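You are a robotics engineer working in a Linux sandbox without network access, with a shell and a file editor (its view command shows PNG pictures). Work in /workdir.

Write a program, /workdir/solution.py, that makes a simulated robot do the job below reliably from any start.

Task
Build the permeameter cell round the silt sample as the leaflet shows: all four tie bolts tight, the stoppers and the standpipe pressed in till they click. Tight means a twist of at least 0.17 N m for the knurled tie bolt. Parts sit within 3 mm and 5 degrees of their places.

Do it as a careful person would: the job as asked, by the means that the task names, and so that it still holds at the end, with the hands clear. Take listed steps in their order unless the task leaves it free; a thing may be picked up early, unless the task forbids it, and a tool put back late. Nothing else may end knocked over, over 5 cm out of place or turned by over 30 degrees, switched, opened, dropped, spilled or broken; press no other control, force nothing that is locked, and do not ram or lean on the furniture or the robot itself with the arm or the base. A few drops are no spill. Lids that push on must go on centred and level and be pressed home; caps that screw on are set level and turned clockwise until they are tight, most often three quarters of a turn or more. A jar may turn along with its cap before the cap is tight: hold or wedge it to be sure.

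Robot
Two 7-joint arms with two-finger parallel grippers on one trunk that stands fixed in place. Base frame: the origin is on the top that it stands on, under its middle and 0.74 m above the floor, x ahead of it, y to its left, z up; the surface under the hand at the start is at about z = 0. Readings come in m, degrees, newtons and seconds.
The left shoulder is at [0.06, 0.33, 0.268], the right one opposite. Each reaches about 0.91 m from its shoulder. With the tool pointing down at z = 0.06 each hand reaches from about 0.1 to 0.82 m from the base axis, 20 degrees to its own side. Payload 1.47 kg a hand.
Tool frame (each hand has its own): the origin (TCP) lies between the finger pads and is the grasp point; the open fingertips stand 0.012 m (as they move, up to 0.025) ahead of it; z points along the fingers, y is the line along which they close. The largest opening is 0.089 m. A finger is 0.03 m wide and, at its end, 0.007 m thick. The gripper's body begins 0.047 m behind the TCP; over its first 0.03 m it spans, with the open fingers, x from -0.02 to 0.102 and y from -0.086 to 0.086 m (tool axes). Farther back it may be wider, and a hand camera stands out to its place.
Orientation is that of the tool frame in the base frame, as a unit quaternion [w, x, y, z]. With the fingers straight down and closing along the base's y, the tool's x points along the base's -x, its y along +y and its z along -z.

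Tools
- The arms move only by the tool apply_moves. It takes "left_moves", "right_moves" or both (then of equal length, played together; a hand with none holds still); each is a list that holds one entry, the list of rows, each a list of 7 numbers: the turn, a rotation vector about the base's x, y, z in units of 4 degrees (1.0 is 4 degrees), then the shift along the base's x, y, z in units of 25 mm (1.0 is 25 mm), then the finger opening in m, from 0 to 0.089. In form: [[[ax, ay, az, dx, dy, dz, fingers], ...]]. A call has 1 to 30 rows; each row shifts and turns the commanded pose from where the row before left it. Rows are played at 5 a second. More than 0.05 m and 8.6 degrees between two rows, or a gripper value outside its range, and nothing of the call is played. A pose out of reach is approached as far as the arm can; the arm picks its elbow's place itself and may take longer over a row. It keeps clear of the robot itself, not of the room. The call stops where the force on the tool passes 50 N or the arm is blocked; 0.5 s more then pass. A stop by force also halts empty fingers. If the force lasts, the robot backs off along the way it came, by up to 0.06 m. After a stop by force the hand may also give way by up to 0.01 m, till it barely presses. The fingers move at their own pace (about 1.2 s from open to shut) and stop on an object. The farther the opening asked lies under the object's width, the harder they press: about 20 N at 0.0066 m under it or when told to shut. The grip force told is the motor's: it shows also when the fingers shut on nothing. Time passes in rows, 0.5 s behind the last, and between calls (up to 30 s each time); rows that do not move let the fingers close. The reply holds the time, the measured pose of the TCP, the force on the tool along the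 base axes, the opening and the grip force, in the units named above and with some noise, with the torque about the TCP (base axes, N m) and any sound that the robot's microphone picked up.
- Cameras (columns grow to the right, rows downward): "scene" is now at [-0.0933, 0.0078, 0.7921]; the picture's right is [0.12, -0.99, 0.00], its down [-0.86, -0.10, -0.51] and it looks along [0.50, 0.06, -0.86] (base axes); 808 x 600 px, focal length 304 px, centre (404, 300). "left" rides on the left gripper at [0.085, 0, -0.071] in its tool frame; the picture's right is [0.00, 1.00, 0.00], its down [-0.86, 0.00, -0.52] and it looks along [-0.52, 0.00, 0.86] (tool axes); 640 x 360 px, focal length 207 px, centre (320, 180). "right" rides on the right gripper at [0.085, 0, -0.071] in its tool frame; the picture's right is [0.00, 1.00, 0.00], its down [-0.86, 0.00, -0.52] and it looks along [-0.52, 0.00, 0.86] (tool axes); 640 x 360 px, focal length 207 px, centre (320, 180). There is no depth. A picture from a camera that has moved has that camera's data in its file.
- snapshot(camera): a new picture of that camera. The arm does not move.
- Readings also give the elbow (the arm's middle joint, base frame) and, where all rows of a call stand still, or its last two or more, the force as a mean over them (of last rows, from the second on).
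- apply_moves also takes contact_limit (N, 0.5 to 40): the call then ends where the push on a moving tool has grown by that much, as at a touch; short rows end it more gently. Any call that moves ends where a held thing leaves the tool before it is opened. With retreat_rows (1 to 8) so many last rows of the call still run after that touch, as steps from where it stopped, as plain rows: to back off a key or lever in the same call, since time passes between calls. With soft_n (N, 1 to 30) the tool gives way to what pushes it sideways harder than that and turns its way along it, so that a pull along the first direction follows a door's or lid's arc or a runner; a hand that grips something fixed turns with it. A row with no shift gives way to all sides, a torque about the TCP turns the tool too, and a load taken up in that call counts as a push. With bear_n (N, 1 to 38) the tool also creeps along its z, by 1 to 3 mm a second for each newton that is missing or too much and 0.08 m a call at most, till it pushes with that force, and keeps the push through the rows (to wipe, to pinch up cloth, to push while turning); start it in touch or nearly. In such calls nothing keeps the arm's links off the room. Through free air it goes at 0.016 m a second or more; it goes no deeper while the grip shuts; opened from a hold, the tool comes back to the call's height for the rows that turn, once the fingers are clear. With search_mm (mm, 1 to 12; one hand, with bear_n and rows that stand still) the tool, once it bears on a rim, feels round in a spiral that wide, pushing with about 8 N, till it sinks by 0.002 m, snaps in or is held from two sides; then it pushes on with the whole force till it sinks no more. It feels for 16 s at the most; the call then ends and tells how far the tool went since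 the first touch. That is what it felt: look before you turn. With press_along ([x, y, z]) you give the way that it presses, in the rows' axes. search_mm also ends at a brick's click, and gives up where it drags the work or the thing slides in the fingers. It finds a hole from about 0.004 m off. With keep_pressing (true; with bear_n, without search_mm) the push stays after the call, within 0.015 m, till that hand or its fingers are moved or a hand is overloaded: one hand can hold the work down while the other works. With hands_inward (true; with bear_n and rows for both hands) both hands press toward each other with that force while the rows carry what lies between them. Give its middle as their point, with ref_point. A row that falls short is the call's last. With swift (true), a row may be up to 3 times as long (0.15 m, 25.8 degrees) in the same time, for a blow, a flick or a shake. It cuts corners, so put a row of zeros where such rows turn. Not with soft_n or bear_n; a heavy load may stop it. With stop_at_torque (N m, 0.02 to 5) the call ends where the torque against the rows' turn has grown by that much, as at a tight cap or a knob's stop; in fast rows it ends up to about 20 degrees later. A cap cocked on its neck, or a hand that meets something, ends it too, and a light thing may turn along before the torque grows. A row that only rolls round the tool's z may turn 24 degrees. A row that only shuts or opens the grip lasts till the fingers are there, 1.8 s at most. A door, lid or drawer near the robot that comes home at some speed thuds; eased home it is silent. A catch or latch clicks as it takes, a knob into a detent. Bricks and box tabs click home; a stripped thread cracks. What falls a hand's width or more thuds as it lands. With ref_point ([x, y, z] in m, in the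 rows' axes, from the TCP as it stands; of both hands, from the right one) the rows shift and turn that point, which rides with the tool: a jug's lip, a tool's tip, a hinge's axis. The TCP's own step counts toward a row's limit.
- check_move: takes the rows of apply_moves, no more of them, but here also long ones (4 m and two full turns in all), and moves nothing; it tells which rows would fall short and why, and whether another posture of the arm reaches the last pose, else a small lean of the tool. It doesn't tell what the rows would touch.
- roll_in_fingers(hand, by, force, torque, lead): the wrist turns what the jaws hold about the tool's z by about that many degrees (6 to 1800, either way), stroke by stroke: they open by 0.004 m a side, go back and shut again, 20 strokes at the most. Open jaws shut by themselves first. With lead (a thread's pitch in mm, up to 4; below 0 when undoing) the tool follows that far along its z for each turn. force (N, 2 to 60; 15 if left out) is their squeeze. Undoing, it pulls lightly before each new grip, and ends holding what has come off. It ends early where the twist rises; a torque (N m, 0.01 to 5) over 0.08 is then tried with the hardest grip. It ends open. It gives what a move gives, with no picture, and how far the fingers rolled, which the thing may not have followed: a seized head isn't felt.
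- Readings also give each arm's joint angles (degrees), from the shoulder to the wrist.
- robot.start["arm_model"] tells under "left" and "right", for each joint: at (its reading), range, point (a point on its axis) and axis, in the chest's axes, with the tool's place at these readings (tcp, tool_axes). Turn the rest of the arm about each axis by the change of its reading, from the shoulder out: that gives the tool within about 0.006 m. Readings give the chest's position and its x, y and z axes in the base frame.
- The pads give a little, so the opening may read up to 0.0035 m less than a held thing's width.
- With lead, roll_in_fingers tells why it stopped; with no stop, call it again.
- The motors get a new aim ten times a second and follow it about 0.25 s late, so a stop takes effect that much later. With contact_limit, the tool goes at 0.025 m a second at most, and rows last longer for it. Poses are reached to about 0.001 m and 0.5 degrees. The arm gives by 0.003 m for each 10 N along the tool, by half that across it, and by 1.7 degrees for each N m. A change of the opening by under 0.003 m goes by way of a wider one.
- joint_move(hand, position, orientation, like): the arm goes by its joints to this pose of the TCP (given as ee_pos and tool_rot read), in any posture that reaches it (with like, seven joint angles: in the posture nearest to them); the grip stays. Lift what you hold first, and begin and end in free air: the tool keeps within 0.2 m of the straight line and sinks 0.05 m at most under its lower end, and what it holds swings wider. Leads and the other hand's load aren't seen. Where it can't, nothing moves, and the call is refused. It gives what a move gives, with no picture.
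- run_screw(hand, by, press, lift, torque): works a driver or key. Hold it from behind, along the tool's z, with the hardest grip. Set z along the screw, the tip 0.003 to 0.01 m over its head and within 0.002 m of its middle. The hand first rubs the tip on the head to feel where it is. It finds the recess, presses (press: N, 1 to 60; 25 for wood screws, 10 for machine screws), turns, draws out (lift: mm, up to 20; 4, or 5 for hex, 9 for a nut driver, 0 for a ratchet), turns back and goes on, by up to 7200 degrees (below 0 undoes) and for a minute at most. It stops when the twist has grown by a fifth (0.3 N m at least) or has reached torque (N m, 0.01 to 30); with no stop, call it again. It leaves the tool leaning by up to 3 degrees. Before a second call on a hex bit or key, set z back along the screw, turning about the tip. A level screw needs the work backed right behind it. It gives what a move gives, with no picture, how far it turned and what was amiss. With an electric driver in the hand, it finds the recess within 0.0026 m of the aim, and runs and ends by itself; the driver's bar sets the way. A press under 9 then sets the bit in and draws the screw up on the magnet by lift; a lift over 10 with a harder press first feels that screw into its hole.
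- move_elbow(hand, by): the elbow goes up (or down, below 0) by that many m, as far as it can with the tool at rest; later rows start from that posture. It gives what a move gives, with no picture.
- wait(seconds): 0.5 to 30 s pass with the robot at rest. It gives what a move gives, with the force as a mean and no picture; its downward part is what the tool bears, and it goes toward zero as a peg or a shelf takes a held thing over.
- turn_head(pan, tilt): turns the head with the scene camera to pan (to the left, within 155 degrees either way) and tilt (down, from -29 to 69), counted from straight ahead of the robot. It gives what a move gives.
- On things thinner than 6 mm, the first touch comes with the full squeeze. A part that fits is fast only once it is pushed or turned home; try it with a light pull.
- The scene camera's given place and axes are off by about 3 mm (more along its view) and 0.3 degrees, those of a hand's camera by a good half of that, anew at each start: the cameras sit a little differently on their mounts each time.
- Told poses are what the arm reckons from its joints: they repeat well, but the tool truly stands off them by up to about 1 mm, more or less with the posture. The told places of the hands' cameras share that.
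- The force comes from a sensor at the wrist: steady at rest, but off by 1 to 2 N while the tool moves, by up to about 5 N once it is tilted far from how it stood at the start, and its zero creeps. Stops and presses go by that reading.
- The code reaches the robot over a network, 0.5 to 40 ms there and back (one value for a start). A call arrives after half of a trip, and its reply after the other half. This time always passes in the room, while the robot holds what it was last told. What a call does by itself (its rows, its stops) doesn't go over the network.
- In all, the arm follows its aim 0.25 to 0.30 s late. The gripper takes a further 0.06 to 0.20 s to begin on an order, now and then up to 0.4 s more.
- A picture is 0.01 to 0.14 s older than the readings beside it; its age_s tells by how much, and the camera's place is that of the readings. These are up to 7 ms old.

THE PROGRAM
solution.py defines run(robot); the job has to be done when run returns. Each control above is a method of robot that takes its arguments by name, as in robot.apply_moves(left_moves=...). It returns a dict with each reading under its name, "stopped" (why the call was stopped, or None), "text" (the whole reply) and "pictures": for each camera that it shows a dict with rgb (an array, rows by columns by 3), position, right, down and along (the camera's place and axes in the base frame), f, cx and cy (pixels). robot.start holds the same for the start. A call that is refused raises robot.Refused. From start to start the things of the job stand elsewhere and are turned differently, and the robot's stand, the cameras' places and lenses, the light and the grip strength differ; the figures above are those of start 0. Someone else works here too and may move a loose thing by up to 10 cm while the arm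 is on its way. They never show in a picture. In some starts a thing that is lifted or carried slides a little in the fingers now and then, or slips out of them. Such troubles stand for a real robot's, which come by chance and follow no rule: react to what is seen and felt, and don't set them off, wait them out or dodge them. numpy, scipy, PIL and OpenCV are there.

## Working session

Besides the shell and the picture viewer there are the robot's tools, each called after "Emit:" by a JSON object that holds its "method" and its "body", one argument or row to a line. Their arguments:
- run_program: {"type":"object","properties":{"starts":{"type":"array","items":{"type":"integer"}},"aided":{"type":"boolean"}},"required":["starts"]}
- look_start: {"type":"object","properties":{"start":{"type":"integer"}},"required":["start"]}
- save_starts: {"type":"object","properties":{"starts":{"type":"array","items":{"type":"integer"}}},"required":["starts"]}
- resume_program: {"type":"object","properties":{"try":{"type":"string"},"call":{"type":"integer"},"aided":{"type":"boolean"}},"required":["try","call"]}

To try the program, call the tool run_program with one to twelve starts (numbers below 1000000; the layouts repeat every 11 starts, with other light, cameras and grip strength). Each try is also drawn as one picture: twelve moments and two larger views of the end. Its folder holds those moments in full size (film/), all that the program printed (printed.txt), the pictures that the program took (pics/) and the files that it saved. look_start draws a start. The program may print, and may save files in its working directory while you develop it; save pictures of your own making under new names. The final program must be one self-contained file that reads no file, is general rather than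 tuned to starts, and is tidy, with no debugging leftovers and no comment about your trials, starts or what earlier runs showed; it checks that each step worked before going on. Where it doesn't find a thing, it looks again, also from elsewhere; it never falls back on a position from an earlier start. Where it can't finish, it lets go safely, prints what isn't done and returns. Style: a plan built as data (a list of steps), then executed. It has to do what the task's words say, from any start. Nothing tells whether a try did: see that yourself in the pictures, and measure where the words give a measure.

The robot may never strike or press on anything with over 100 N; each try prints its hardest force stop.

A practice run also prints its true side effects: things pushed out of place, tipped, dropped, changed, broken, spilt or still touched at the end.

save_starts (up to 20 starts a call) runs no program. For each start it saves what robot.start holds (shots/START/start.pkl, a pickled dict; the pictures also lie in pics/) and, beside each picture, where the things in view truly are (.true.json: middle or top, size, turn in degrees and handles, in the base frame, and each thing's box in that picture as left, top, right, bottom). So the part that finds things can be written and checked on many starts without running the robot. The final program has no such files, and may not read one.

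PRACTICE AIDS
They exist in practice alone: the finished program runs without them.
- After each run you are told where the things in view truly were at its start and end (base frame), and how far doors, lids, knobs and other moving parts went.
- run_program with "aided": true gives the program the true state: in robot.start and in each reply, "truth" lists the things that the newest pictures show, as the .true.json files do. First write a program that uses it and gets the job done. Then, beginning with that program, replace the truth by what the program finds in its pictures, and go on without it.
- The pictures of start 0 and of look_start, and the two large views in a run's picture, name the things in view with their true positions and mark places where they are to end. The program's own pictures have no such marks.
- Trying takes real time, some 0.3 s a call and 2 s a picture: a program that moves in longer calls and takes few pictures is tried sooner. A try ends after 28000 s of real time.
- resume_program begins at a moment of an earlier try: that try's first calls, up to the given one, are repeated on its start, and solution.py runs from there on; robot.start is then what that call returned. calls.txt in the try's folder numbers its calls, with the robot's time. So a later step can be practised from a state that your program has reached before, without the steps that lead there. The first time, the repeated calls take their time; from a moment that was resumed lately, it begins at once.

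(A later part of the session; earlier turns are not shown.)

```bash
cd /workdir/dev; cat p1_vision.py
```

```text
"""Builds the permeameter cell as its leaflet shows.

Lengths are in mm and angles in degrees; a pose is a 4 x 4 matrix in the robot's base frame.
A part's frame has its origin under the part's middle, z up.  A hand's frame is its tool
frame turned over, so that z points up the fingers and an upright part lies square in it.
"""
from collections import Counter
from contextlib import suppress
from dataclasses import dataclass, replace
from functools import lru_cache
from itertools import chain, combinations, cycle, islice
from typing import Callable

import cv2
import numpy as np
from scipy.ndimage import gaussian_filter1d, maximum_filter1d
from scipy.optimize import least_squares
from scipy.spatial.transform import Rotation


class Trouble(Exception):
    """Something did not go as it should."""


# ---------------------------------------------------------------- poses

def pose_at(x=0.0, y=0.0, z=0.0, yaw=0.0, lean_x=0.0, lean_y=0.0):
    pose = np.eye(4)
    turn = Rotation.from_rotvec([lean_x, lean_y, 0], degrees=True) * Rotation.from_euler("z", yaw, degrees=True)
    pose[:3, :3], pose[:3, 3] = turn.as_matrix(), (x, y, z)
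    return pose


def numbers_of(pose, near_yaw=0.0):
    """The six arguments of pose_at for a pose, with the yaw nearest to near_yaw."""
    axis = np.cross([0, 0, 1], pose[:3, 2])
    lean = axis / max(np.linalg.norm(axis), 1e-12) * tilt_of(pose)
    flat = Rotation.from_rotvec(-lean, degrees=True).as_matrix() @ pose[:3, :3]
    yaw = np.degrees(np.arctan2(flat[1, 0], flat[0, 0]))
    return np.array([*pose[:3, 3], near_yaw + wrap(yaw - near_yaw), *lean[:2]])


def tilt_of(pose):
    return np.degrees(np.arccos(np.clip(pose[2, 2], -1, 1)))


def yaw_of(pose):
    return numbers_of(pose)[3]


def wrap(angle, period=360.0):
    return (angle + period / 2) % period - period / 2


def apply(pose, points):
    return np.asarray(points, float) @ pose[:3, :3].T + pose[:3, 3]


def upward(pose, height):
    """The pose of a part that is the same upside down, told so that its axis does not point down."""
    return pose if pose[2, 2] >= 0 else pose @ pose_at(z=height, lean_x=180)


def apart(a, b):
    """Level distance between two poses."""
    return float(np.linalg.norm(a[:2, 3] - b[:2, 3]))


def facing(pose, other):
    """The pose of a plate, or the same turned end for end, whichever is more like the other."""
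    return pose @ pose_at(yaw=180) if pose[:3, 0] @ other[:3, 0] < 0 else pose


inverse = np.linalg.inv


# ---------------------------------------------------------------- shapes

# What grows across an outline toward the part's inside, as weights of red, green, blue and roughness.
WARM, LIGHT, DARK = (1, 0, -1, 0), (0.6, 0.6, 0.6, 0), (-0.6, -0.6, -0.6, 0)
TEAL, RED, ROUGH, ANY = (-0.7, 1.4, -0.7, 0), (1, -1, 0, 0), (0, 0, 0, 1), (0, 0, 0, 0)


def against(cue):
    return tuple(-c for c in cue)


def arc(centre, radius, cue, middle=0.0, half=180.0):
    """Outline samples, a row each: point, direction (the inside is on its left) and cue."""
    count = int(np.clip(np.radians(2 * half) * radius / 2.5, 6, 48))
    a = np.radians(middle + half * ((np.arange(count) + 0.5) / count * 2 - 1))
    out = np.stack([np.cos(a), np.sin(a), 0 * a], 1)
    return np.hstack([centre + radius * out, np.cross([0, 0, 1], out), np.tile(cue, (count, 1))])


def line(a, b, cue, spacing=4.0):
    a, b = np.array(a, float), np.array(b, float)
    length = np.linalg.norm(b - a)
    count = max(2, int(length / spacing))
    points = a + ((np.arange(count) + 0.5) / count)[:, None] * (b - a)
    return np.hstack([points, np.tile([*(b - a) / length, *cue], (count, 1))])


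def bearing(eye, x=0.0, y=0.0):
    return np.degrees(np.arctan2(eye[1] - y, eye[0] - x))


def flanks(eye, radius, low, high, cue, x=0.0, y=0.0):
    """The two straight sides of an upright cylinder as the eye sees them."""
    reach = np.hypot(eye[0] - x, eye[1] - y)
    if reach < 1.5 * radius:
        return []
    half, sides = np.degrees(np.arccos(radius / reach)), []
    for sign, heights in ((1, (low, high)), (-1, (high, low))):
        a = np.radians(bearing(eye, x, y) + sign * half)
        sides.append(line(*[(x + radius * np.cos(a), y + radius * np.sin(a), z) for z in heights], cue))
    return sides


def drum(eye, radius, low, high, cue, x=0.0, y=0.0):
    """The whole outline of a cylinder, for an eye that is over its lower end."""
    near, reach = bearing(eye, x, y), np.hypot(eye[0] - x, eye[1] - y)
    half = np.degrees(np.arccos(min(1.0, radius / max(reach, 1e-6))))
    edges = flanks(eye, radius, low, high, cue, x, y)
    if eye[2] > high:
        edges.append(arc((x, y, high), radius, cue, near + 180, 175 - half))
    elif half > 15:
        edges.append(arc((x, y, high), radius, cue, near, half - 5) * np.repeat([1, -1, 1], [3, 3, 4]))
    if half > 15:
        edges.append(arc((x, y, low), radius, cue, near, half - 5))
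    return edges


def bore(eye, radius, low, high, cue, x=0.0, y=0.0):
    """The opening that shows through a hole, if any does."""
    near = bearing(eye, x, y)
    overlap = np.hypot(eye[0] - x, eye[1] - y) * (high - low) / (eye[2] - low) / (2 * radius)
    if overlap > 0.9 or eye[2] < high:
        return []
    half = np.degrees(np.arccos(overlap)) - 8
    return [arc((x, y, high), radius, against(cue), near, half),
            arc((x, y, low), radius, against(cue), near + 180, half)]


def slab(eye, half_x, half_y, low, high, cue):
    """The outline of a plate: the lower edge of a side that faces the eye, else the upper one."""
    corners = np.array([(half_x, -half_y), (half_x, half_y), (-half_x, half_y), (-half_x, -half_y)])
    edges = []
    for a, b in zip(corners, np.roll(corners, -1, 0)):
        z = low if np.dot(eye[:2] - (a + b) / 2, a + b) > 0 else high
        edges.append(line((*a, z), (*b, z), cue))
    return edges


def spots(z, *radii):
    """Points on a level face, for a test of its colour."""
    a = np.radians(np.arange(0, 360, 30))
    return np.vstack([np.stack([r * np.cos(a), r * np.sin(a), z + 0 * a], 1) for r in radii])


@dataclass(frozen=True, eq=False)
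class Solid:
    """An upright cylinder (half_y is None) or a box, in the frame of a pose."""
    pose: np.ndarray
    low: float
    high: float
    half_x: float
    half_y: float = None

    @property
    def top(self):
        x, y, z, origin = self.pose[2]
        return origin + z * self.high + np.hypot(x * self.half_x, y * (self.half_y or self.half_x))

    def gap(self, points):
        """How far points lie outside; below zero inside."""
        p = apply(inverse(self.pose), points)
        if self.half_y is None:
            sides = [np.hypot(p[..., 0], p[..., 1]) - self.half_x]
        else:
            sides = [abs(p[..., 0]) - self.half_x, abs(p[..., 1]) - self.half_y]
        out = np.stack(sides + [np.maximum(self.low - p[..., 2], p[..., 2] - self.high)])
        return np.linalg.norm(np.maximum(out, 0), axis=0) + np.minimum(out.max(0), 0)

    def faces(self):
        """Points that cover its two ends."""
        spans = [np.linspace(-half, half, 2 + int(half / 6)) for half in (self.half_x, self.half_y or self.half_x)]
        return apply(self.pose, [(x, y, z) for x in spans[0] for y in spans[1] for z in (self.low, self.high)])

    def moved(self, pose):
        return Solid(pose @ self.pose, self.low, self.high, self.half_x, self.half_y)


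def solid(low, high, half_x, half_y=None, x=0.0, y=0.0):
    return Solid(pose_at(x, y), low, high, half_x, half_y)


# ---------------------------------------------------------------- the kit

CORNERS = [(46, 34), (-46, -34), (-46, 34), (46, -34)]      # crosswise, as bolts are tightened
PORT_PITCH = 24
TRAY_FLOOR, TRAY_RIM = 4, 18


@dataclass(frozen=True, eq=False)
class Part:
    name: str
    outline: Callable       # eye in the part's frame -> outline samples
    solids: tuple
    colour: str = None      # the class of colour that its face shows ...
    face: np.ndarray = None  # ... at these points
    stored_at: float = TRAY_FLOOR  # height of its origin in the tray
    width: float = 0.0      # between the fingers
    tips: float = 0.0       # height of the fingertips over its origin in a grip
    squeeze: float = 7.0    # how far under the width the fingers are told to shut
    room: float = 12.0      # how far over the width they open round it
    aside: float = 0.0      # how far off its axis the part is taken
    lean: float = 0.0       # how far the hand leans as it takes it
    feeler: float = 4.0     # the opening at which the fingertips meet its top
    anywhere: Callable = None   # its outline in any posture and on any ground, where that is another
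    reversible: bool = False    # whether it is the same upside down

    @property
    def height(self):
        return max(s.high for s in self.solids)

    @property
    def radius(self):
        return max(np.hypot(s.half_x, s.half_y or 0) for s in self.solids)

    @property
    def astray(self):
        """The part as it shows out of its place."""
        return replace(self, outline=self.anywhere, colour=None) if self.anywhere else self

    def middle(self, pose):
        return apply(pose, (0, 0, self.height / 2))

    def resting(self, tilt, toward):
        """Its pose when it leans so far toward a bearing, with its middle over the origin and its foot on that level."""
        height = self.radius * np.sin(np.radians(tilt)) + self.height / 2 * np.cos(np.radians(tilt))
        return pose_at(z=height, yaw=toward) @ pose_at(lean_y=tilt) @ pose_at(z=-self.height / 2)

    def samples(self, eye):
        if self.reversible and eye[2] < self.height / 2:
            over = pose_at(z=self.height, lean_x=180)
            samples = self.samples(apply(over, eye))
            return np.hstack([apply(over, samples[:, :3]), samples[:, 3:6] @ over[:3, :3], samples[:, 6:]])
        return np.vstack(self.outline(eye))

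    def body(self, pose):
        return [s.moved(pose) for s in self.solids]


def base_outline(eye):
    return [edge for x, y in CORNERS for edge in drum(eye, 8.7, 20.5, 32.7, WARM, x, y)]


def ring_outline(eye):
    return [arc((0, 0, 55.7), 27, ANY)] + bore(eye, 22.8, 52, 55.7, against(WARM))


def ring_anywhere(eye):
    return drum(eye, 27, 0.3, 55.7, ANY) + bore(eye, 22.8, 52, 55.7, ANY)


def collar_outline(eye, cue=LIGHT):
    return drum(eye, 29.1, 0, 43.6, cue) + bore(eye, 23, 0, 43.6, cue)


def head_outline(eye):
    holes = [edge for x, y in CORNERS for edge in bore(eye, 5.6, 4.3, 14.4, TEAL, x, y)]
    return slab(eye, 57.4, 45.5, 4.3, 14.4, TEAL) + holes + [arc((k * PORT_PITCH, 0, 35.7), 7.1, WARM) for k in (-1, 0, 1)]


BASE = Part("base", base_outline, (solid(0, 20, 75, 58), solid(0, 18, 98, 8),
                                   *[solid(20, 33, 9, x=x, y=y) for x, y in CORNERS]), stored_at=0)
STONE = Part("porous stone", lambda eye: drum(eye, 22, 0.4, 12.3, WARM), (solid(0, 13, 22),),
             "stone", spots(13, 8, 17), width=44, tips=2.5, squeeze=5, feeler=30, reversible=True)
GASKET = Part("rubber gasket", lambda eye: drum(eye, 29.1, 0.4, 4.6, DARK) + bore(eye, 22.8, 0.4, 4.6, DARK),
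              (solid(0, 5, 29),), "black", spots(5, 26), stored_at=12, width=11.7, tips=-3.5, squeeze=5,
              room=7, aside=23.1, feeler=49, reversible=True)
RING = Part("sample ring", ring_outline, (solid(0, 56, 27),), "silt", spots(52, 6, 14), width=53.9, tips=26,
            feeler=46, anywhere=ring_anywhere, reversible=True)
SPRING = Part("cell spring", lambda eye: drum(eye, 16.7, 0.5, 33.3, LIGHT), (solid(0, 34, 17),),
              width=34.1, tips=8, squeeze=4, feeler=25, anywhere=lambda eye: drum(eye, 16.7, 0.5, 33.3, ROUGH),
              reversible=True)
COLLAR = Part("cell collar", collar_outline, (solid(0, 44, 29),), width=58, tips=16, feeler=48,
              anywhere=lambda eye: collar_outline(eye, ANY), reversible=True)
HEAD = Part("head plate", head_outline, (solid(4, 14.5, 58, 46), solid(14, 27, 31, 11), solid(27, 36, 31, 7)),
            width=22, tips=17.5)
BUSH = Part("bolt bush", lambda eye: drum(eye, 9.5, 6, 13, LIGHT) + [arc((0, 0, 12.3), 3.2, DARK)],
            (solid(0, 13, 9.5),), "white", spots(13, 7), stored_at=6, width=18.7, tips=6.7, squeeze=5)
BOLT = Part("tie bolt", lambda eye: drum(eye, 12.3, 135.5, 147.8, DARK),
            (solid(135, 148, 12.5), solid(127, 135, 7), solid(0, 127, 2.5)),
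            "black", spots(148, 4, 9), width=24.9, tips=133, lean=12)
STOPPER = Part("stopper", lambda eye: drum(eye, 6.6, 9.3, 25, RED), (solid(0, 25, 6.5),),
               "red", spots(25, 3.5), stored_at=8, width=14.1, tips=11, room=8)
PIPE = Part("standpipe", lambda eye: drum(eye, 7.1, 9.2, 23.6, WARM) + flanks(eye, 6, 30, 100, ANY),
            (solid(0, 148, 7),), "warm", spots(17, 3), stored_at=8, width=12, tips=100)


# ---------------------------------------------------------------- pictures

class View:
    """A picture, white-balanced, with its camera; mount corrects the camera's told place."""

    def __init__(self, picture, mount=np.zeros(6), blocks=()):
        self.picture, self.blocks = picture, list(blocks)
        self.focal, self.centre = picture["f"], np.array([picture["cx"], picture["cy"]])
        self.set_mount(mount)
        rgb = np.asarray(picture["rgb"], np.float32)
        some = rgb[::4, ::4].reshape(-1, 3)
        pale = some[(np.ptp(some, axis=1) < 0.22 * some.max(1)) & (some.max(1) < 250) & (some.min(1) > 90)]
        cast = np.median(pale / pale.mean(1, keepdims=True), axis=0) if len(pale) > 50 else np.ones(3)
        grey, speck = rgb.mean(2), cv2.getStructuringElement(cv2.MORPH_ELLIPSE, (5, 5))
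        roughness = cv2.morphologyEx(grey, cv2.MORPH_CLOSE, speck) - cv2.morphologyEx(grey, cv2.MORPH_OPEN, speck)
        self.image = np.dstack([rgb / cast.astype(np.float32), np.minimum(1.5 * roughness, 50)])
        self.white = float(np.percentile(some.mean(1), 92))

    def set_mount(self, mount):
        told = np.array([self.picture[k] for k in ("right", "down", "along")], float)
        self.eye = 1000 * np.asarray(self.picture["position"], float) + mount[:3] @ told
        self.axes = Rotation.from_rotvec(mount[3:], degrees=True).as_matrix().T @ told

    def project(self, points):
        p = (points - self.eye) @ self.axes.T
        return p[..., :2] / np.maximum(p[..., 2:], 1.0) * self.focal + self.centre

    def on_level(self, pixels, z):
        """The points at height z that the pixels show; nan where they look upward."""
        flat = (np.asarray(pixels, float) - self.centre) / self.focal
        rays = np.concatenate([flat, np.ones_like(flat[..., :1])], -1) @ self.axes
        return self.eye + rays * (z - self.eye[2]) / np.where(rays[..., 2:] < -0.05, rays[..., 2:], np.nan)

    def read(self, pixels, image=None):
        image = self.image if image is None else image
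        flat = pixels.reshape(-1, 2).astype(np.float32) - 0.5
        padded = np.pad(flat, ((0, -len(flat) % 1024), (0, 0))).reshape(-1, 1024, 2)
        values = cv2.remap(image, padded, None, cv2.INTER_LINEAR, borderMode=cv2.BORDER_REPLICATE)
< truncated lines 341-433 >
...nalg.norm(change[..., :3], axis=-1))


# ---------------------------------------------------------------- finding and fitting

ON_LEVEL = (20, 20, 0.15, 0, 0, 0)      # spreads, as the arguments of pose_at: a round part that stands
TURNING = (20, 20, 0.15, 20, 0, 0)      # a plate that lies flat
STANDING = (5, 5, 5, 0, 0, 0)           # an upright part whose height is in doubt


@dataclass
class Fit:
    pose: np.ndarray
    match: float            # the share of the visible outline that lies on an edge
    seen: float             # the share of the outline that is visible


def match_outline(view, part, pose, window, blocks=()):
    """The part's visible outline points, with the edge pixel, normal and weight found for each."""
    samples = part.samples(apply(inverse(pose), view.eye))
    seen = view.sees(apply(pose, samples[:, :3]), blocks)
    samples = samples[seen]
    if len(samples) < 6:
        return None
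    pixels, normals = view.normals(apply(pose, samples[:, :3]), samples[:, 3:6] @ pose[:3, :3].T)
    offset, strength = view.edges(pixels, normals, samples[:, 6:], window)
    weight = np.clip((strength - 1.5) / 4, 0, 1)
    return samples[:, :3], pixels + offset[:, None] * normals, normals, weight, seen.mean()


def misses(view, pose, matches):
    points, pixels, normals = matches[:3]
    return ((view.project(apply(pose, points)) - pixels) * normals).sum(1)


def fit(views, part, guess, spread, blocks=(), windows=(3.0, 2.0, 1.5), pivot=0.0):
    """Moves a guessed pose till the part's outline lies on the pictures' edges.

    spread is how far each of the six numbers may be off, in the guess's frame and about a
    point that lies pivot up the part's axis.
    """
    spread = np.array(spread, float)
    free, change = np.flatnonzero(spread), np.zeros(6)

    def posed(numbers):
        return guess @ pose_at(z=pivot) @ pose_at(*numbers) @ pose_at(z=-pivot)

    def missed(numbers):
        return np.concatenate([misses(view, posed(numbers), m) for view, m in matches])

    for window in windows:
        matches = [(view, m) for view in views if (m := match_outline(view, part, posed(change), window, blocks))]
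        if not matches:
            return Fit(guess, 0.0, 0.0)
        miss, strength = missed(change), np.concatenate([m[3] for _, m in matches])
        slopes = np.stack([missed(change + 0.1 * np.eye(6)[k]) - miss for k in free], 1) / 0.1
        step, prior = np.zeros(len(free)), (0.8 / spread[free]) ** 2
        for scale in np.geomspace(window, 0.4, 6):
            weight = strength / (1 + ((miss + slopes @ step) / scale) ** 2)
            step = -np.linalg.solve(slopes.T @ (weight[:, None] * slopes) + np.diag(prior),
                                    slopes.T @ (weight * miss) + prior * change[free])
        change[free] += step
    match = np.mean(strength * (abs(miss + slopes @ step) < 0.9))
    return Fit(posed(change), float(match), sum(m[4] for _, m in matches) / len(views))


def slide_of(view, part, pose):
    """How far below a pose a held part shows."""
    fits = [fit([view], part, pose @ pose_at(z=-down), (0.25, 0.25, 1.5, 0, 0, 0), windows=(2.0, 1.5)) for down in (0, 3, 6, 9)]
    best = max(fits, key=lambda f: f.match + 0.13 * (f is fits[0]))
    return -(inverse(pose) @ best.pose)[2, 3]


def find_round(view, part, places, most=6):
    """Which of some places a round part may stand at, as fits, best first."""
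    places = places[view.in_frame(view.project(places + [0, 0, part.height / 2]))]
    share = np.ones(len(places))
    if part.colour and len(places):
        mask = view.mask(part.colour)
        places = places[view.read(view.project(places[:, None] + part.face[::4]), mask).mean(1) > 0.45]
        if len(places):
            share = view.read(view.project(places[:, None] + part.face), mask).mean(1)
    if not len(places):
        return []
    score, to_eye = np.zeros(len(places)), view.eye - places
    distance = np.hypot(to_eye[:, 0], to_eye[:, 1])
    band = (distance // 25).astype(int)
    for k in np.unique(band):
        these = band == k
        samples = part.samples((25 * k + 12.5, 0, to_eye[0, 2]))[::2]
        ahead = to_eye[these] * [1, 1, 0] / np.maximum(distance[these, None], 1e-6)
        axes = np.stack([ahead, np.cross([0, 0, 1], ahead), np.tile([0, 0, 1.0], (len(ahead), 1))], 1)
        score[these] = view.agreement(places[these, None] + samples[:, :3] @ axes, samples[:, 3:6] @ axes,
                                      samples[:, 6:]).mean(1) * share[these]
    fits = []
    while len(fits) < most and score.max() > 0.12:
        place = places[np.argmax(score)]
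        score[np.linalg.norm(places - place, axis=1) < 1.2 * part.radius] = 0
        fits.append(fit([view], part, pose_at(*place), ON_LEVEL, windows=(2.0, 1.5)))
    return sorted(fits, key=lambda f: -f.match)


def votes(view, part, posture, places, spread):
    """How well a part shows in a posture, shifted to each of some places that lie close together."""
    pose, origins = pose_at(*places.mean(0)) @ posture, np.float32((places - view.eye) @ view.axes.T)

    def pixels_of(points):
        p = origins[:, None] + np.float32(apply(posture, points) @ view.axes.T)
        scale = float(view.focal) / np.maximum(p[..., 2], 1)
        return [np.clip(p[..., k] * scale + float(view.centre[k]), 0, view.image.shape[1 - k] - 1).astype(int) for k in (1, 0)]

    samples = part.samples(apply(inverse(pose), view.eye))[::2]
    normals, cue = view.normals(apply(pose, samples[:, :3]), samples[:, 3:6] @ pose[:3, :3].T)[1], samples[0, 6:]
    ways = np.round(np.arctan2(normals[:, 1], normals[:, 0]) * 8 / np.pi).astype(int) + 8 * (samples[:, 6:] != cue).any(1)
    score = view.edge_maps(tuple(cue), spread)[ways % 16, *pixels_of(samples[:, :3])].mean(1)
    return score * (0.4 + 0.6 * view.mask(part.colour)[*pixels_of(part.face)].mean(1)) if part.colour else score


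def likely_postures(views, part, places, most):
    """The poses, resting on one of some places, that a round part most looks to be in."""
    tiles = places[:, :2] // 90 @ [1, 1000]
    postures = [part.resting(tilt, toward) for tilt, step in ((0, 360), (15, 60), (30, 36), (45, 30), (68, 30), (90, 15))
                for toward in range(0, 180 if tilt == 90 and part.reversible else 360, step)]
    scores = np.zeros((len(postures), len(places)))
    for tile in np.unique(tiles):
        scores[:, tiles == tile] = [sum(votes(v, part, p, places[tiles == tile], 3) for v in views) for p in postures]
    middles, axes = places + np.array([part.middle(p) for p in postures])[:, None], np.array(postures)[:, :3, 2]
    for _ in range(most if len(places) else 0):
        best = np.unravel_index(scores.argmax(), scores.shape)
        near, alike = np.linalg.norm(middles - middles[best], axis=2) < 12, abs(axes @ axes[best[0]]) > 0.9
        scores *= np.where(near, 0.93 * ~alike[:, None], 1)
        yield pose_at(*places[best[1]]) @ postures[best[0]]


def clearness(views, part, pose):
    return np.mean([votes(view, part, pose, np.zeros((1, 3)), 1) for view in views])


def find_astray(views, part, places, known, guesses=10):
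    """Where a part is, whether it stands, leans or lies: pairs of score and pose, best first."""
    if part is HEAD:
        poses = [fit(views, part, found.pose, (8, 8, 8, 5, 12, 12), known, (8.0, 6.0, 4.0, 3.0, 2.0, 1.5), 10).pose
                 for view in views for z in (TRAY_FLOOR, 25) for found in find_head(view, z)]
    elif part.reversible:
        poses = [fit(views, part.astray, guess, (4, 4, 4, 0, 12, 12), known, (3.0, 2.5, 2.0, 1.5), part.height / 2).pose
                 for guess in likely_postures(views, part.astray, places, guesses)]
    else:       # a slender part stands only in its holder
        low, high = places.min(0), places.max(0)
        hits = search(views, part, part.stored_at, (low + high) / 2, (high - low)[:2].max() / 2, known)
        return [(0.75 * score, pose) for score, pose in hits]
    hits = [(clearness(views, part.astray, pose), upward(pose, part.height) if part.reversible else pose) for pose in poses]
    return sorted(hits, key=lambda hit: -hit[0])


def levelled(views, part, pose, known):
    """The pose in which a part stands on the bench or in its tray, where that fits about as well as the given one."""
    top = apply(pose, (0, 0, part.height))
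    level = min((0, TRAY_FLOOR, part.stored_at), key=lambda z: abs(z + part.height - top[2]) - 0.7 * (z == part.stored_at))
    spread = TURNING if part is HEAD else ON_LEVEL
    found = fit(views, part.astray, pose_at(*top[:2], level, yaw_of(pose)), spread, known).pose
    standing = pose_at(*found[:2, 3], level, yaw_of(found))
    scores = [clearness(views, part.astray, p) for p in (standing, pose)]
    note("levelled", scores, level, top, tilt_of(pose))
    return standing if scores[0] > scores[1] - 0.05 else pose


def grid(around, reach, heights, step):
    span = np.arange(-reach, reach + step / 2, step)
    return np.stack(np.meshgrid(around[0] + span, around[1] + span, list(heights)), -1).reshape(-1, 3)


def blobs(view, colour, z, least_area):
    """The outlines, on the level z, of the patches of a colour that are at least so large."""
    contours, _ = cv2.findContours(view.mask(colour).astype(np.uint8), cv2.RETR_EXTERNAL, cv2.CHAIN_APPROX_NONE)
    outlines = [view.on_level(c[:, 0] + 0.5, z)[:, :2].astype(np.float32) for c in contours]
    return [o for o in outlines if np.isfinite(o).all() and cv2.contourArea(o) >= least_area]


def find_base(view, blocks=()):
    """The base, told by its four brass sockets; None if it does not show."""
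    centres = [o.mean(0) for o in blobs(view, "brass", 27, 60) if cv2.contourArea(o) < 900]
    guesses = []
    for a, b in combinations(centres, 2):
        if abs(np.linalg.norm(b - a) - 2 * np.hypot(*CORNERS[0])) < 8:
            for x, y in CORNERS[1:3]:
                guess = pose_at(*(a + b) / 2, 0, bearing(b - a) - bearing((x, y)))
                sockets = apply(guess, [(*c, 0) for c in CORNERS])[:, None, :2]
                if (np.linalg.norm(sockets - np.array(centres), axis=2).min(1) < 8).sum() >= 3:
                    guesses.append(guess)
    best = max((fit([view], BASE, g, TURNING, blocks, (4.0, 2.5, 1.5)) for g in guesses), key=lambda f: f.match, default=None)
    return best if best and best.match > 0.4 else None


def find_head(view, z):
    """The head plate, told by its colour, as fits, best first."""
    fits = []
    for outline in blobs(view, "teal", z + 16, 5000):
        centre, sides, turn = cv2.minAreaRect(outline)
        if max(sides) < 170:
            guess = pose_at(*centre, z, turn + (90 if sides[0] < sides[1] else 0))
            fits.append(fit([view], HEAD, guess, TURNING, windows=(8.0, 5.0, 3.0, 2.0, 1.5)))
    return sorted(fits, key=lambda f: -f.match)


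def calibrate(views):
    """The camera's mount and the base's pose that agree best with views of the base from several sides."""
    fits = [find_base(view) for view in views]
    if not all(fits):
        raise Trouble("the base does not show in every view")
    first = fits[0].pose
    poses = [fit([v], BASE, facing(f.pose, first), (20, 20, 5, 20, 0, 0)).pose for v, f in zip(views, fits)]
    matches = [match_outline(v, BASE, pose, 1.5) for v, pose in zip(views, poses)]
    spread = np.array([2, 2, 4, 0.2, 0.2, 0.2])

    def residuals(x):
        for view in views:
            view.set_mount(x[:6])
        pose = pose_at(x[6], x[7], 0, x[8])
        return np.concatenate([misses(v, pose, m) * m[3] for v, m in zip(views, matches)] + [2.0 * x[:6] / spread])

    best = least_squares(residuals, np.r_[np.zeros(6), first[:2, 3], yaw_of(first)], loss="soft_l1", f_scale=0.5).x
    base = pose_at(best[6], best[7], 0, best[8])
    if np.median(abs(residuals(best))) > 1 or any(apart(fit([v], BASE, base, TURNING).pose, base) > 1 for v in views):
        raise Trouble("the views of the base do not agree")
    return best[:6], base


def evidence(views, part, pose, blocks):
    """How well the views bear out a part at a pose, from 0 to 1, and its pose by their mean."""
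    scores, weights, places = [], [], []
    for view in views:
        found = fit([view], part, pose, (2, 2, 0.15, 2 * (part is HEAD), 0, 0), blocks, (2.0, 1.5))
        if found.seen > 0.3:
            scores.append(found.match * (apart(found.pose, pose) < 5) * view.shows_colour(part, found.pose, blocks))
            weights.append(found.seen / np.linalg.norm(view.eye - pose[:3, 3]) ** 2)
            places.append(found.pose[:2, 3])
    if not np.any(scores):
        return 0.0, pose
    mean = np.average(places, axis=0, weights=np.multiply(weights, scores))
    return np.average(scores, weights=weights) * min(1.0, 0.5 + 0.25 * len(scores)), pose_at(*mean, pose[2, 3], yaw_of(pose))


def over_tray(views, points):
    """Which points lie within a tray's outline in all the views that take them in."""
    pixels = [view.project(points) for view in views]
    framed = np.array([view.in_frame(p) for view, p in zip(views, pixels)])
    within = np.array([view.read(p, view.trays()) > 0.5 for view, p in zip(views, pixels)])
    return framed.any(0) & (within | ~framed).all(0)


def find_rims(views, middle):
    """The four rims of the tray that the views show round a point."""
    places = grid(middle, 300, [TRAY_RIM - 4], 3)
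    places = places[over_tray(views, places), :2].astype(np.float32)
    if len(places) < 3000:
        return []
    centre, (length, width), turn = cv2.minAreaRect(places)
    rims = [rim for sign in (1, -1) for rim in (solid(0, TRAY_RIM, length / 2, 2, y=sign * (width / 2 - 1)),
                                                solid(0, TRAY_RIM, 2, width / 2, x=sign * (length / 2 - 1)))]
    return [rim.moved(pose_at(*centre, 0, turn)) for rim in rims]


def search(views, part, z, around, reach, known, in_tray=False):
    """Where, at a height, within reach of a point and clear of the known solids, the views show a part.

    Returns pairs of score and pose, best first.
    """
    places = grid(around, reach, [z], 1.5)
    if in_tray:
        places = places[over_tray(views, places * [1, 1, 0] + [0, 0, TRAY_FLOOR])]
    for other in known:
        if other.top > z + 2:
            places = places[other.gap(places + [0, 0, other.top - z]) > part.radius / 2]
    guesses = []
    for view in views:
        for found in find_head(view, z) if part is HEAD else find_round(view, part, places):
            pose = pose_at(*found.pose[:2, 3], z, yaw_of(found.pose))
            if found.match > 0.3 and all(np.linalg.norm(pose - g) > 1.5 for g in guesses):
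                guesses.append(pose)
    found = []
    for score, pose in sorted((evidence(views, part, g, known) for g in guesses), key=lambda e: -e[0]):
        if all(apart(pose, other) > 1.5 * part.radius for _, other in found):
            found.append((score, pose))
    return found
```

```bash
cd /workdir/dev; sed -n 338,436p p1_vision.py; cat p2_arm.py
```

```text
        flat = pixels.reshape(-1, 2).astype(np.float32) - 0.5
        padded = np.pad(flat, ((0, -len(flat) % 1024), (0, 0))).reshape(-1, 1024, 2)
        values = cv2.remap(image, padded, None, cv2.INTER_LINEAR, borderMode=cv2.BORDER_REPLICATE)
        return values.reshape(-1, *image.shape[2:])[:len(flat)].reshape(*pixels.shape[:-1], *image.shape[2:])

    def in_frame(self, pixels):
        return ((pixels > 3) & (pixels < np.array(self.image.shape[1::-1]) - 3)).all(-1)

    def sees(self, points, blocks=()):
        """Which points are in the picture and behind neither the fingers nor the given solids."""
        seen = self.in_frame(self.project(points))
        rays = self.eye - points
        rays /= np.linalg.norm(rays, axis=1, keepdims=True)
        steps = np.arange(2.0, np.linalg.norm(self.eye - points, axis=1).max() - 30, 3.0)
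        way = points[:, None] + steps[:, None] * rays[:, None]
        for block in [*self.blocks, *blocks]:
            seen &= block.gap(way).min(1, initial=np.inf) > 0.3
        return seen

    @lru_cache(12)
    def mask(self, colour):
        """The pixels of a class of colour."""
        r, g, b, _ = np.moveaxis(cv2.GaussianBlur(self.image, (0, 0), 1.5 if colour == "stone" else 0.6), 2, 0) + 2
        light, warmth = (r + g + b) / 3 / self.white, (r - b) / (r + b)
        tests = {
            "brass": lambda: (warmth > 0.2) & (g > 0.6 * r) & (g - b > 0.8 * (r - g)),
            "warm": lambda: (warmth > 0.04) & (g > 0.6 * r),
            "stone": lambda: (warmth > 0.025) & (warmth < 0.22) & (light > 0.4),
            "silt": lambda: (warmth > 0.14) & (g > 0.55 * r) & (g - b < 1.4 * (r - g)) & (light < 0.75),
            "black": lambda: (light < 0.42) & (abs(warmth) < 0.17) & (abs(r - g) < 0.2 * g),
            "white": lambda: (light > 0.6) & (abs(warmth) < 0.12),
            "red": lambda: (r > 1.6 * g) & (r > 1.5 * b),
            "teal": lambda: (g > 1.45 * r) & (g > 0.85 * b),
            "blue": lambda: (warmth < -0.17) & (b > 1.2 * g),
        }
        return tests[colour]().astype(np.float32)

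    @lru_cache(6)
    def trays(self):
        """The pixels within the outlines of the blue trays."""
        filled = np.zeros(self.image.shape[:2], np.float32)
        for contour in cv2.findContours(self.mask("blue").astype(np.uint8), cv2.RETR_EXTERNAL, cv2.CHAIN_APPROX_SIMPLE)[0]:
            if cv2.contourArea(contour) > 1500:
                cv2.fillConvexPoly(filled, cv2.convexHull(contour), 1.0)
        return filled

    def shows_colour(self, part, pose, blocks=()):
        """The share of the part's face that has its colour."""
        if part.colour is None:
            return 1.0
        points = apply(pose, part.face)
        points = points[self.sees(points, blocks)]
        return float(self.read(self.project(points), self.mask(part.colour)).mean()) if len(points) else 0.5

    def normals(self, points, directions):
        """The pixels of outline points, and the outline's outward normals there."""
        pixels = self.project(points)
        along = self.project(points + 0.1 * directions) - pixels
        along /= np.maximum(np.linalg.norm(along, axis=-1, keepdims=True), 1e-9)
        return pixels, np.stack([-along[..., 1], along[..., 0]], -1)

    def edges(self, pixels, normals, cues, window):
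        """For each outline point: how far out along its normal an edge lies, and how strong it is."""
        steps = np.arange(-window - 2, window + 2.01, 0.25)
        sideways = normals[:, None, None, ::-1] * [1, -1] * np.array([-1.0, 0, 1])[:, None]
        strips = self.read(pixels[:, None, None] + steps[:, None, None] * normals[:, None, None] + sideways)
        slope = -4 * gaussian_filter1d(strips.mean(2), 2.0, axis=1, order=1)[:, 8:-8]
        slope, steps = contrast(slope, cues[:, None]), steps[8:-8]
        best = np.clip(np.argmax(slope * np.exp(-0.5 * (steps / window) ** 2), 1), 1, len(steps) - 2)
        before, peak, after = (slope[np.arange(len(best)), best + k] for k in (-1, 0, 1))
        nudge = np.clip(0.5 * (before - after) / np.minimum(before - 2 * peak + after, -1e-6), -1, 1)
        return steps[best] + 0.25 * nudge, peak

    @lru_cache(6)
    def edge_maps(self, cue, spread):
        """For each of 16 ways that an outline may face: how much of an edge of that kind is near each pixel."""
        soft = cv2.GaussianBlur(self.image, (0, 0), 1.0)
        soft[..., :3] += 3.5 * (not any(cue)) * (soft[..., :3] - soft[..., :3].mean(2, keepdims=True))      # faint tints count
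        by_row, by_column = np.gradient(-2.5 * soft, axis=(0, 1))
        steps = [contrast(np.float32(np.cos(a)) * by_column + np.float32(np.sin(a)) * by_row, np.float32(cue))
                 for a in np.arange(16) * np.pi / 8]
        steps = np.maximum(steps - (not any(cue)) * 1.5 * np.roll(steps, 4, 0), 0)
        maps = np.array([cv2.dilate(step / (step + 6), np.ones((spread, spread))) for step in steps], np.float32)
        maps[:, [0, -1]] = maps[:, :, [0, -1]] = 0.2
        return maps

    def agreement(self, points, directions, cues, blur=0.8):
        """How well outline points (..., n, 3) lie on edges of their kind, from -1 to 1 for each."""
        pixels, normals = self.normals(points, directions)
        soft = cv2.GaussianBlur(self.image, (0, 0), blur)
        step = contrast(self.read(pixels - blur * normals, soft) - self.read(pixels + blur * normals, soft), cues)
        return step / (abs(step) + 8) * self.in_frame(pixels)


def contrast(change, cues):
    return np.where(cues.any(-1), (change * cues).sum(-1), np.linalg.norm(change[..., :3], axis=-1))


# ---------------------------------------------------------------- finding and fitting


# ---------------------------------------------------------------- the arms

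WIDE_OPEN = 89.0
CAMERA_AT, CAMERA_ALONG = np.array([-85.0, 0, 71]), np.array([0.518, 0, -0.855])     # in the hand's frame
WRIST_AT = (0, 0, 250)
EASY_REACH = (330, 620)         # how far out from its shoulder an arm works at ease


def tips_ahead(opening):
    """How far the fingertips stand ahead of the TCP."""
    return np.sqrt(55 ** 2 - (opening / 2 - 9) ** 2) - 30


def hand_shell(opening):
    """Points on the undersides and flanks of the fingers, the gripper, its camera and the wrist."""
    tip, pad = -tips_ahead(opening), opening / 2
    knuckle = 52 + 0.39 * opening
    levels = [(tip, 15, pad, pad + 7), (tip + 10, 15, pad, pad + 13), (tip + 38, 15, pad, pad + 20),
              (tip + 54, 18, pad, pad + 35), (55, 20, 0, knuckle), (47, 24, 0, 52), (100, 32, 0, 52),
              (165, 45, 0, 45), (220, 60, 0, 60)]
    points = [(x, sign * y, z) for z, half, inner, outer in levels for sign in (1, -1)
              for x in np.linspace(-half, half, 7) for y in np.linspace(inner, outer, 2 + int((outer - inner) / 8))]
    return np.array(points + [(x, y, 60) for x in range(-110, -20, 10) for y in (-18, -6, 6, 18)])


def fingers(opening):
    """The fingers as solids that hide things from the hand's camera."""
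    tip = -tips_ahead(opening)
    return [solid(tip + low, 60, 16, thick / 2 + 0.6, y=sign * (opening + thick) / 2)
            for sign in (1, -1) for low, thick in ((-1, 7), (9, 14), (40, 36))] + [solid(45, 80, 26, 55)]


def shifted(numbers, x=0.0, y=0.0, z=0.0):
    return numbers + [x, y, z, 0, 0, 0]


def at_least(numbers, z):
    """The same place, raised to a height if it is under that."""
    return shifted(numbers, z=max(0.0, z - numbers[2]))


class Arm:
    """One arm: its commanded pose as six numbers, its latest readings and its camera."""

    def __init__(self, robot, side):
        self.robot, self.side, self.reply = robot, side, robot.start
        self.mount, self.opening, self.clicked = np.zeros(6), WIDE_OPEN, False
        self.shoulder = 1000 * np.array(robot.start["arm_model"][side]["point"][0][:2])
        yaw = yaw_of(self.pose)
        self.mid_wrist = yaw - self.wrist_angle
        self.home_yaw = self.mid_wrist + wrap(180 - self.mid_wrist)     # camera on the far side
        self.aim = numbers_of(self.pose, yaw)

    def reading(self, name):
        return np.array(self.reply[f"{self.side}_{name}"], float)

    @property
    def pose(self):
        pose = pose_at(*1000 * self.reading("ee_pos"))
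        pose[:3, :3] = Rotation.from_quat(np.roll(self.reading("tool_rot"), -1)).as_matrix() * [-1, 1, -1]
        return pose

    @property
    def width(self):
        return 1000 * float(self.reading("gripper_width"))

    @property
    def wrist_angle(self):
        """The last joint's angle, counted like the hand's yaw."""
        return self.reading("joint angles")[-1] * self.robot.start["arm_model"][self.side]["axis"][-1][2]

    @property
    def winding(self):
        """How far the elbow, which wanders as the arm works, has swung from its place over the line to the hand."""
        return abs(self.reading("joint angles")[[2, 4]]).max()

    def strain(self, hand):
        """The level step that would bring the wrist of a hand within easy reach."""
        out = apply(pose_at(*hand), WRIST_AT)[:2] - self.shoulder
        return out * (np.clip(np.linalg.norm(out), *EASY_REACH) / np.linalg.norm(out) - 1)

    def unwind(self, place):
        """Goes by the joints to a place, with the hand at its home yaw and the elbow over the line to it."""
        _, shoulder, upper, elbow, lower, wrist, _ = self.reading("joint angles")
        turn = -bearing(place, *self.shoulder)
        like = [turn, shoulder * np.cos(np.radians(upper)), 0, elbow, 0, wrist * np.cos(np.radians(lower)), turn]
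        tool = Rotation.from_matrix(pose_at(yaw=self.home_yaw)[:3, :3] * [-1, 1, -1])
        with suppress(self.robot.Refused):
            self.reply = self.robot.joint_move(hand=self.side, position=(place / 1000).tolist(),
                                               orientation=np.roll(tool.as_quat(), 1).tolist(), like=np.array(like).tolist())
        self.take_stock()

    def rows_to(self, goal, pace=40.0):
        change = goal - self.aim
        lean = np.hypot(*change[4:])
        only_rolls = np.hypot(*change[:2]) + lean < 1e-6 and abs(change[2]) < 2
        turns = abs(change[3]) / 23.5 if only_rolls else (abs(change[3]) + lean) / 8
        count = int(np.ceil(max(1, np.linalg.norm(change[:3]) / pace, turns)))
        way = [pose_at(*(self.aim + change * k / count)) for k in range(count + 1)]
        self.aim = np.array(goal, float)
        return [[*Rotation.from_matrix(b[:3, :3] @ a[:3, :3].T).as_rotvec(degrees=True) / 4,
                 *(b[:3, 3] - a[:3, 3]) / 25, self.opening / 1000] for a, b in zip(way, way[1:])]

    def rows_at_rest(self, count=1, opening=None):
        self.opening = self.opening if opening is None else float(np.clip(opening, 0, WIDE_OPEN))
        return count * [[0, 0, 0, 0, 0, 0, self.opening / 1000]]

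    def play(self, rows, **options):
        """Plays rows; returns why they were stopped, if they were."""
        rows = np.array(rows, float).tolist()
        for first in range(0, len(rows), 30):
            self.reply = self.robot.apply_moves(**{f"{self.side}_moves": [rows[first:first + 30]]}, **options)
            self.clicked |= any(sound in str(self.reply.get("heard")) for sound in ("snap", "click"))
            if self.reply["stopped"]:
                break
        return self.reply["stopped"]

    def take_stock(self, trust=1.0):
        """Brings the commanded pose up to date with the measured one; returns how far they differed."""
        off = numbers_of(self.pose, self.mid_wrist + self.wrist_angle) - self.aim
        self.aim += off * np.where(abs(off) > 1.2, 1.0, np.array([1, 1, 1, 1, 0.3, 0.3]) * trust)
        self.mid_wrist = self.aim[3] - self.wrist_angle
        return np.linalg.norm(off[:3])

    def move(self, *goals, pace=40.0, still=0, opening=None):
        """Goes through free air by way of the goals; a new opening is taken on after the first."""
        rows = self.rows_to(goals[0], pace) + self.rows_at_rest(len(goals) > 1, opening)
        for goal in goals[1:-1]:
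            rows += self.rows_to(goal, pace)
        if len(goals) > 1:
            rows += self.rows_at_rest(len(goals) > 2) + self.rows_to(goals[-1], pace)
        stopped = self.play(rows + self.rows_at_rest(still))
        if self.take_stock(1.0 if stopped else 0.4) > 12 or stopped:
            raise Trouble(f"the {self.side} hand did not arrive ({stopped or 'out of reach'})")

    def align(self, goal, point):
        """Goes to the goal, and corrects till a point of the hand's frame stands where the goal puts it."""
        wanted = apply(pose_at(*goal), point)
        self.move(goal)
        for _ in range(2):
            miss = (wanted - apply(self.pose, point))[:2]
            if np.linalg.norm(miss) > 0.55:
                self.move(shifted(self.aim, *0.65 * miss))      # short moves overshoot

    def feel(self, down, limit):
        """Goes down so far, or till something pushes back; returns whether something did."""
        stopped = self.play(self.rows_to(shifted(self.aim, z=-down), 5.0), contact_limit=limit)
        if stopped:
            self.take_stock()
        return bool(stopped)

    def bear(self, force, **options):
        """Pushes along the fingers with a force."""
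        self.play(self.rows_at_rest(4), bear_n=force, **options)
        self.take_stock()

    def set_opening(self, opening):
        self.play(self.rows_at_rest(1, opening))

    def view(self):
        picture = self.robot.snapshot(camera=self.side)["pictures"][self.side]
        return View(picture, self.mount, [f.moved(self.pose) for f in fingers(self.width)])
```

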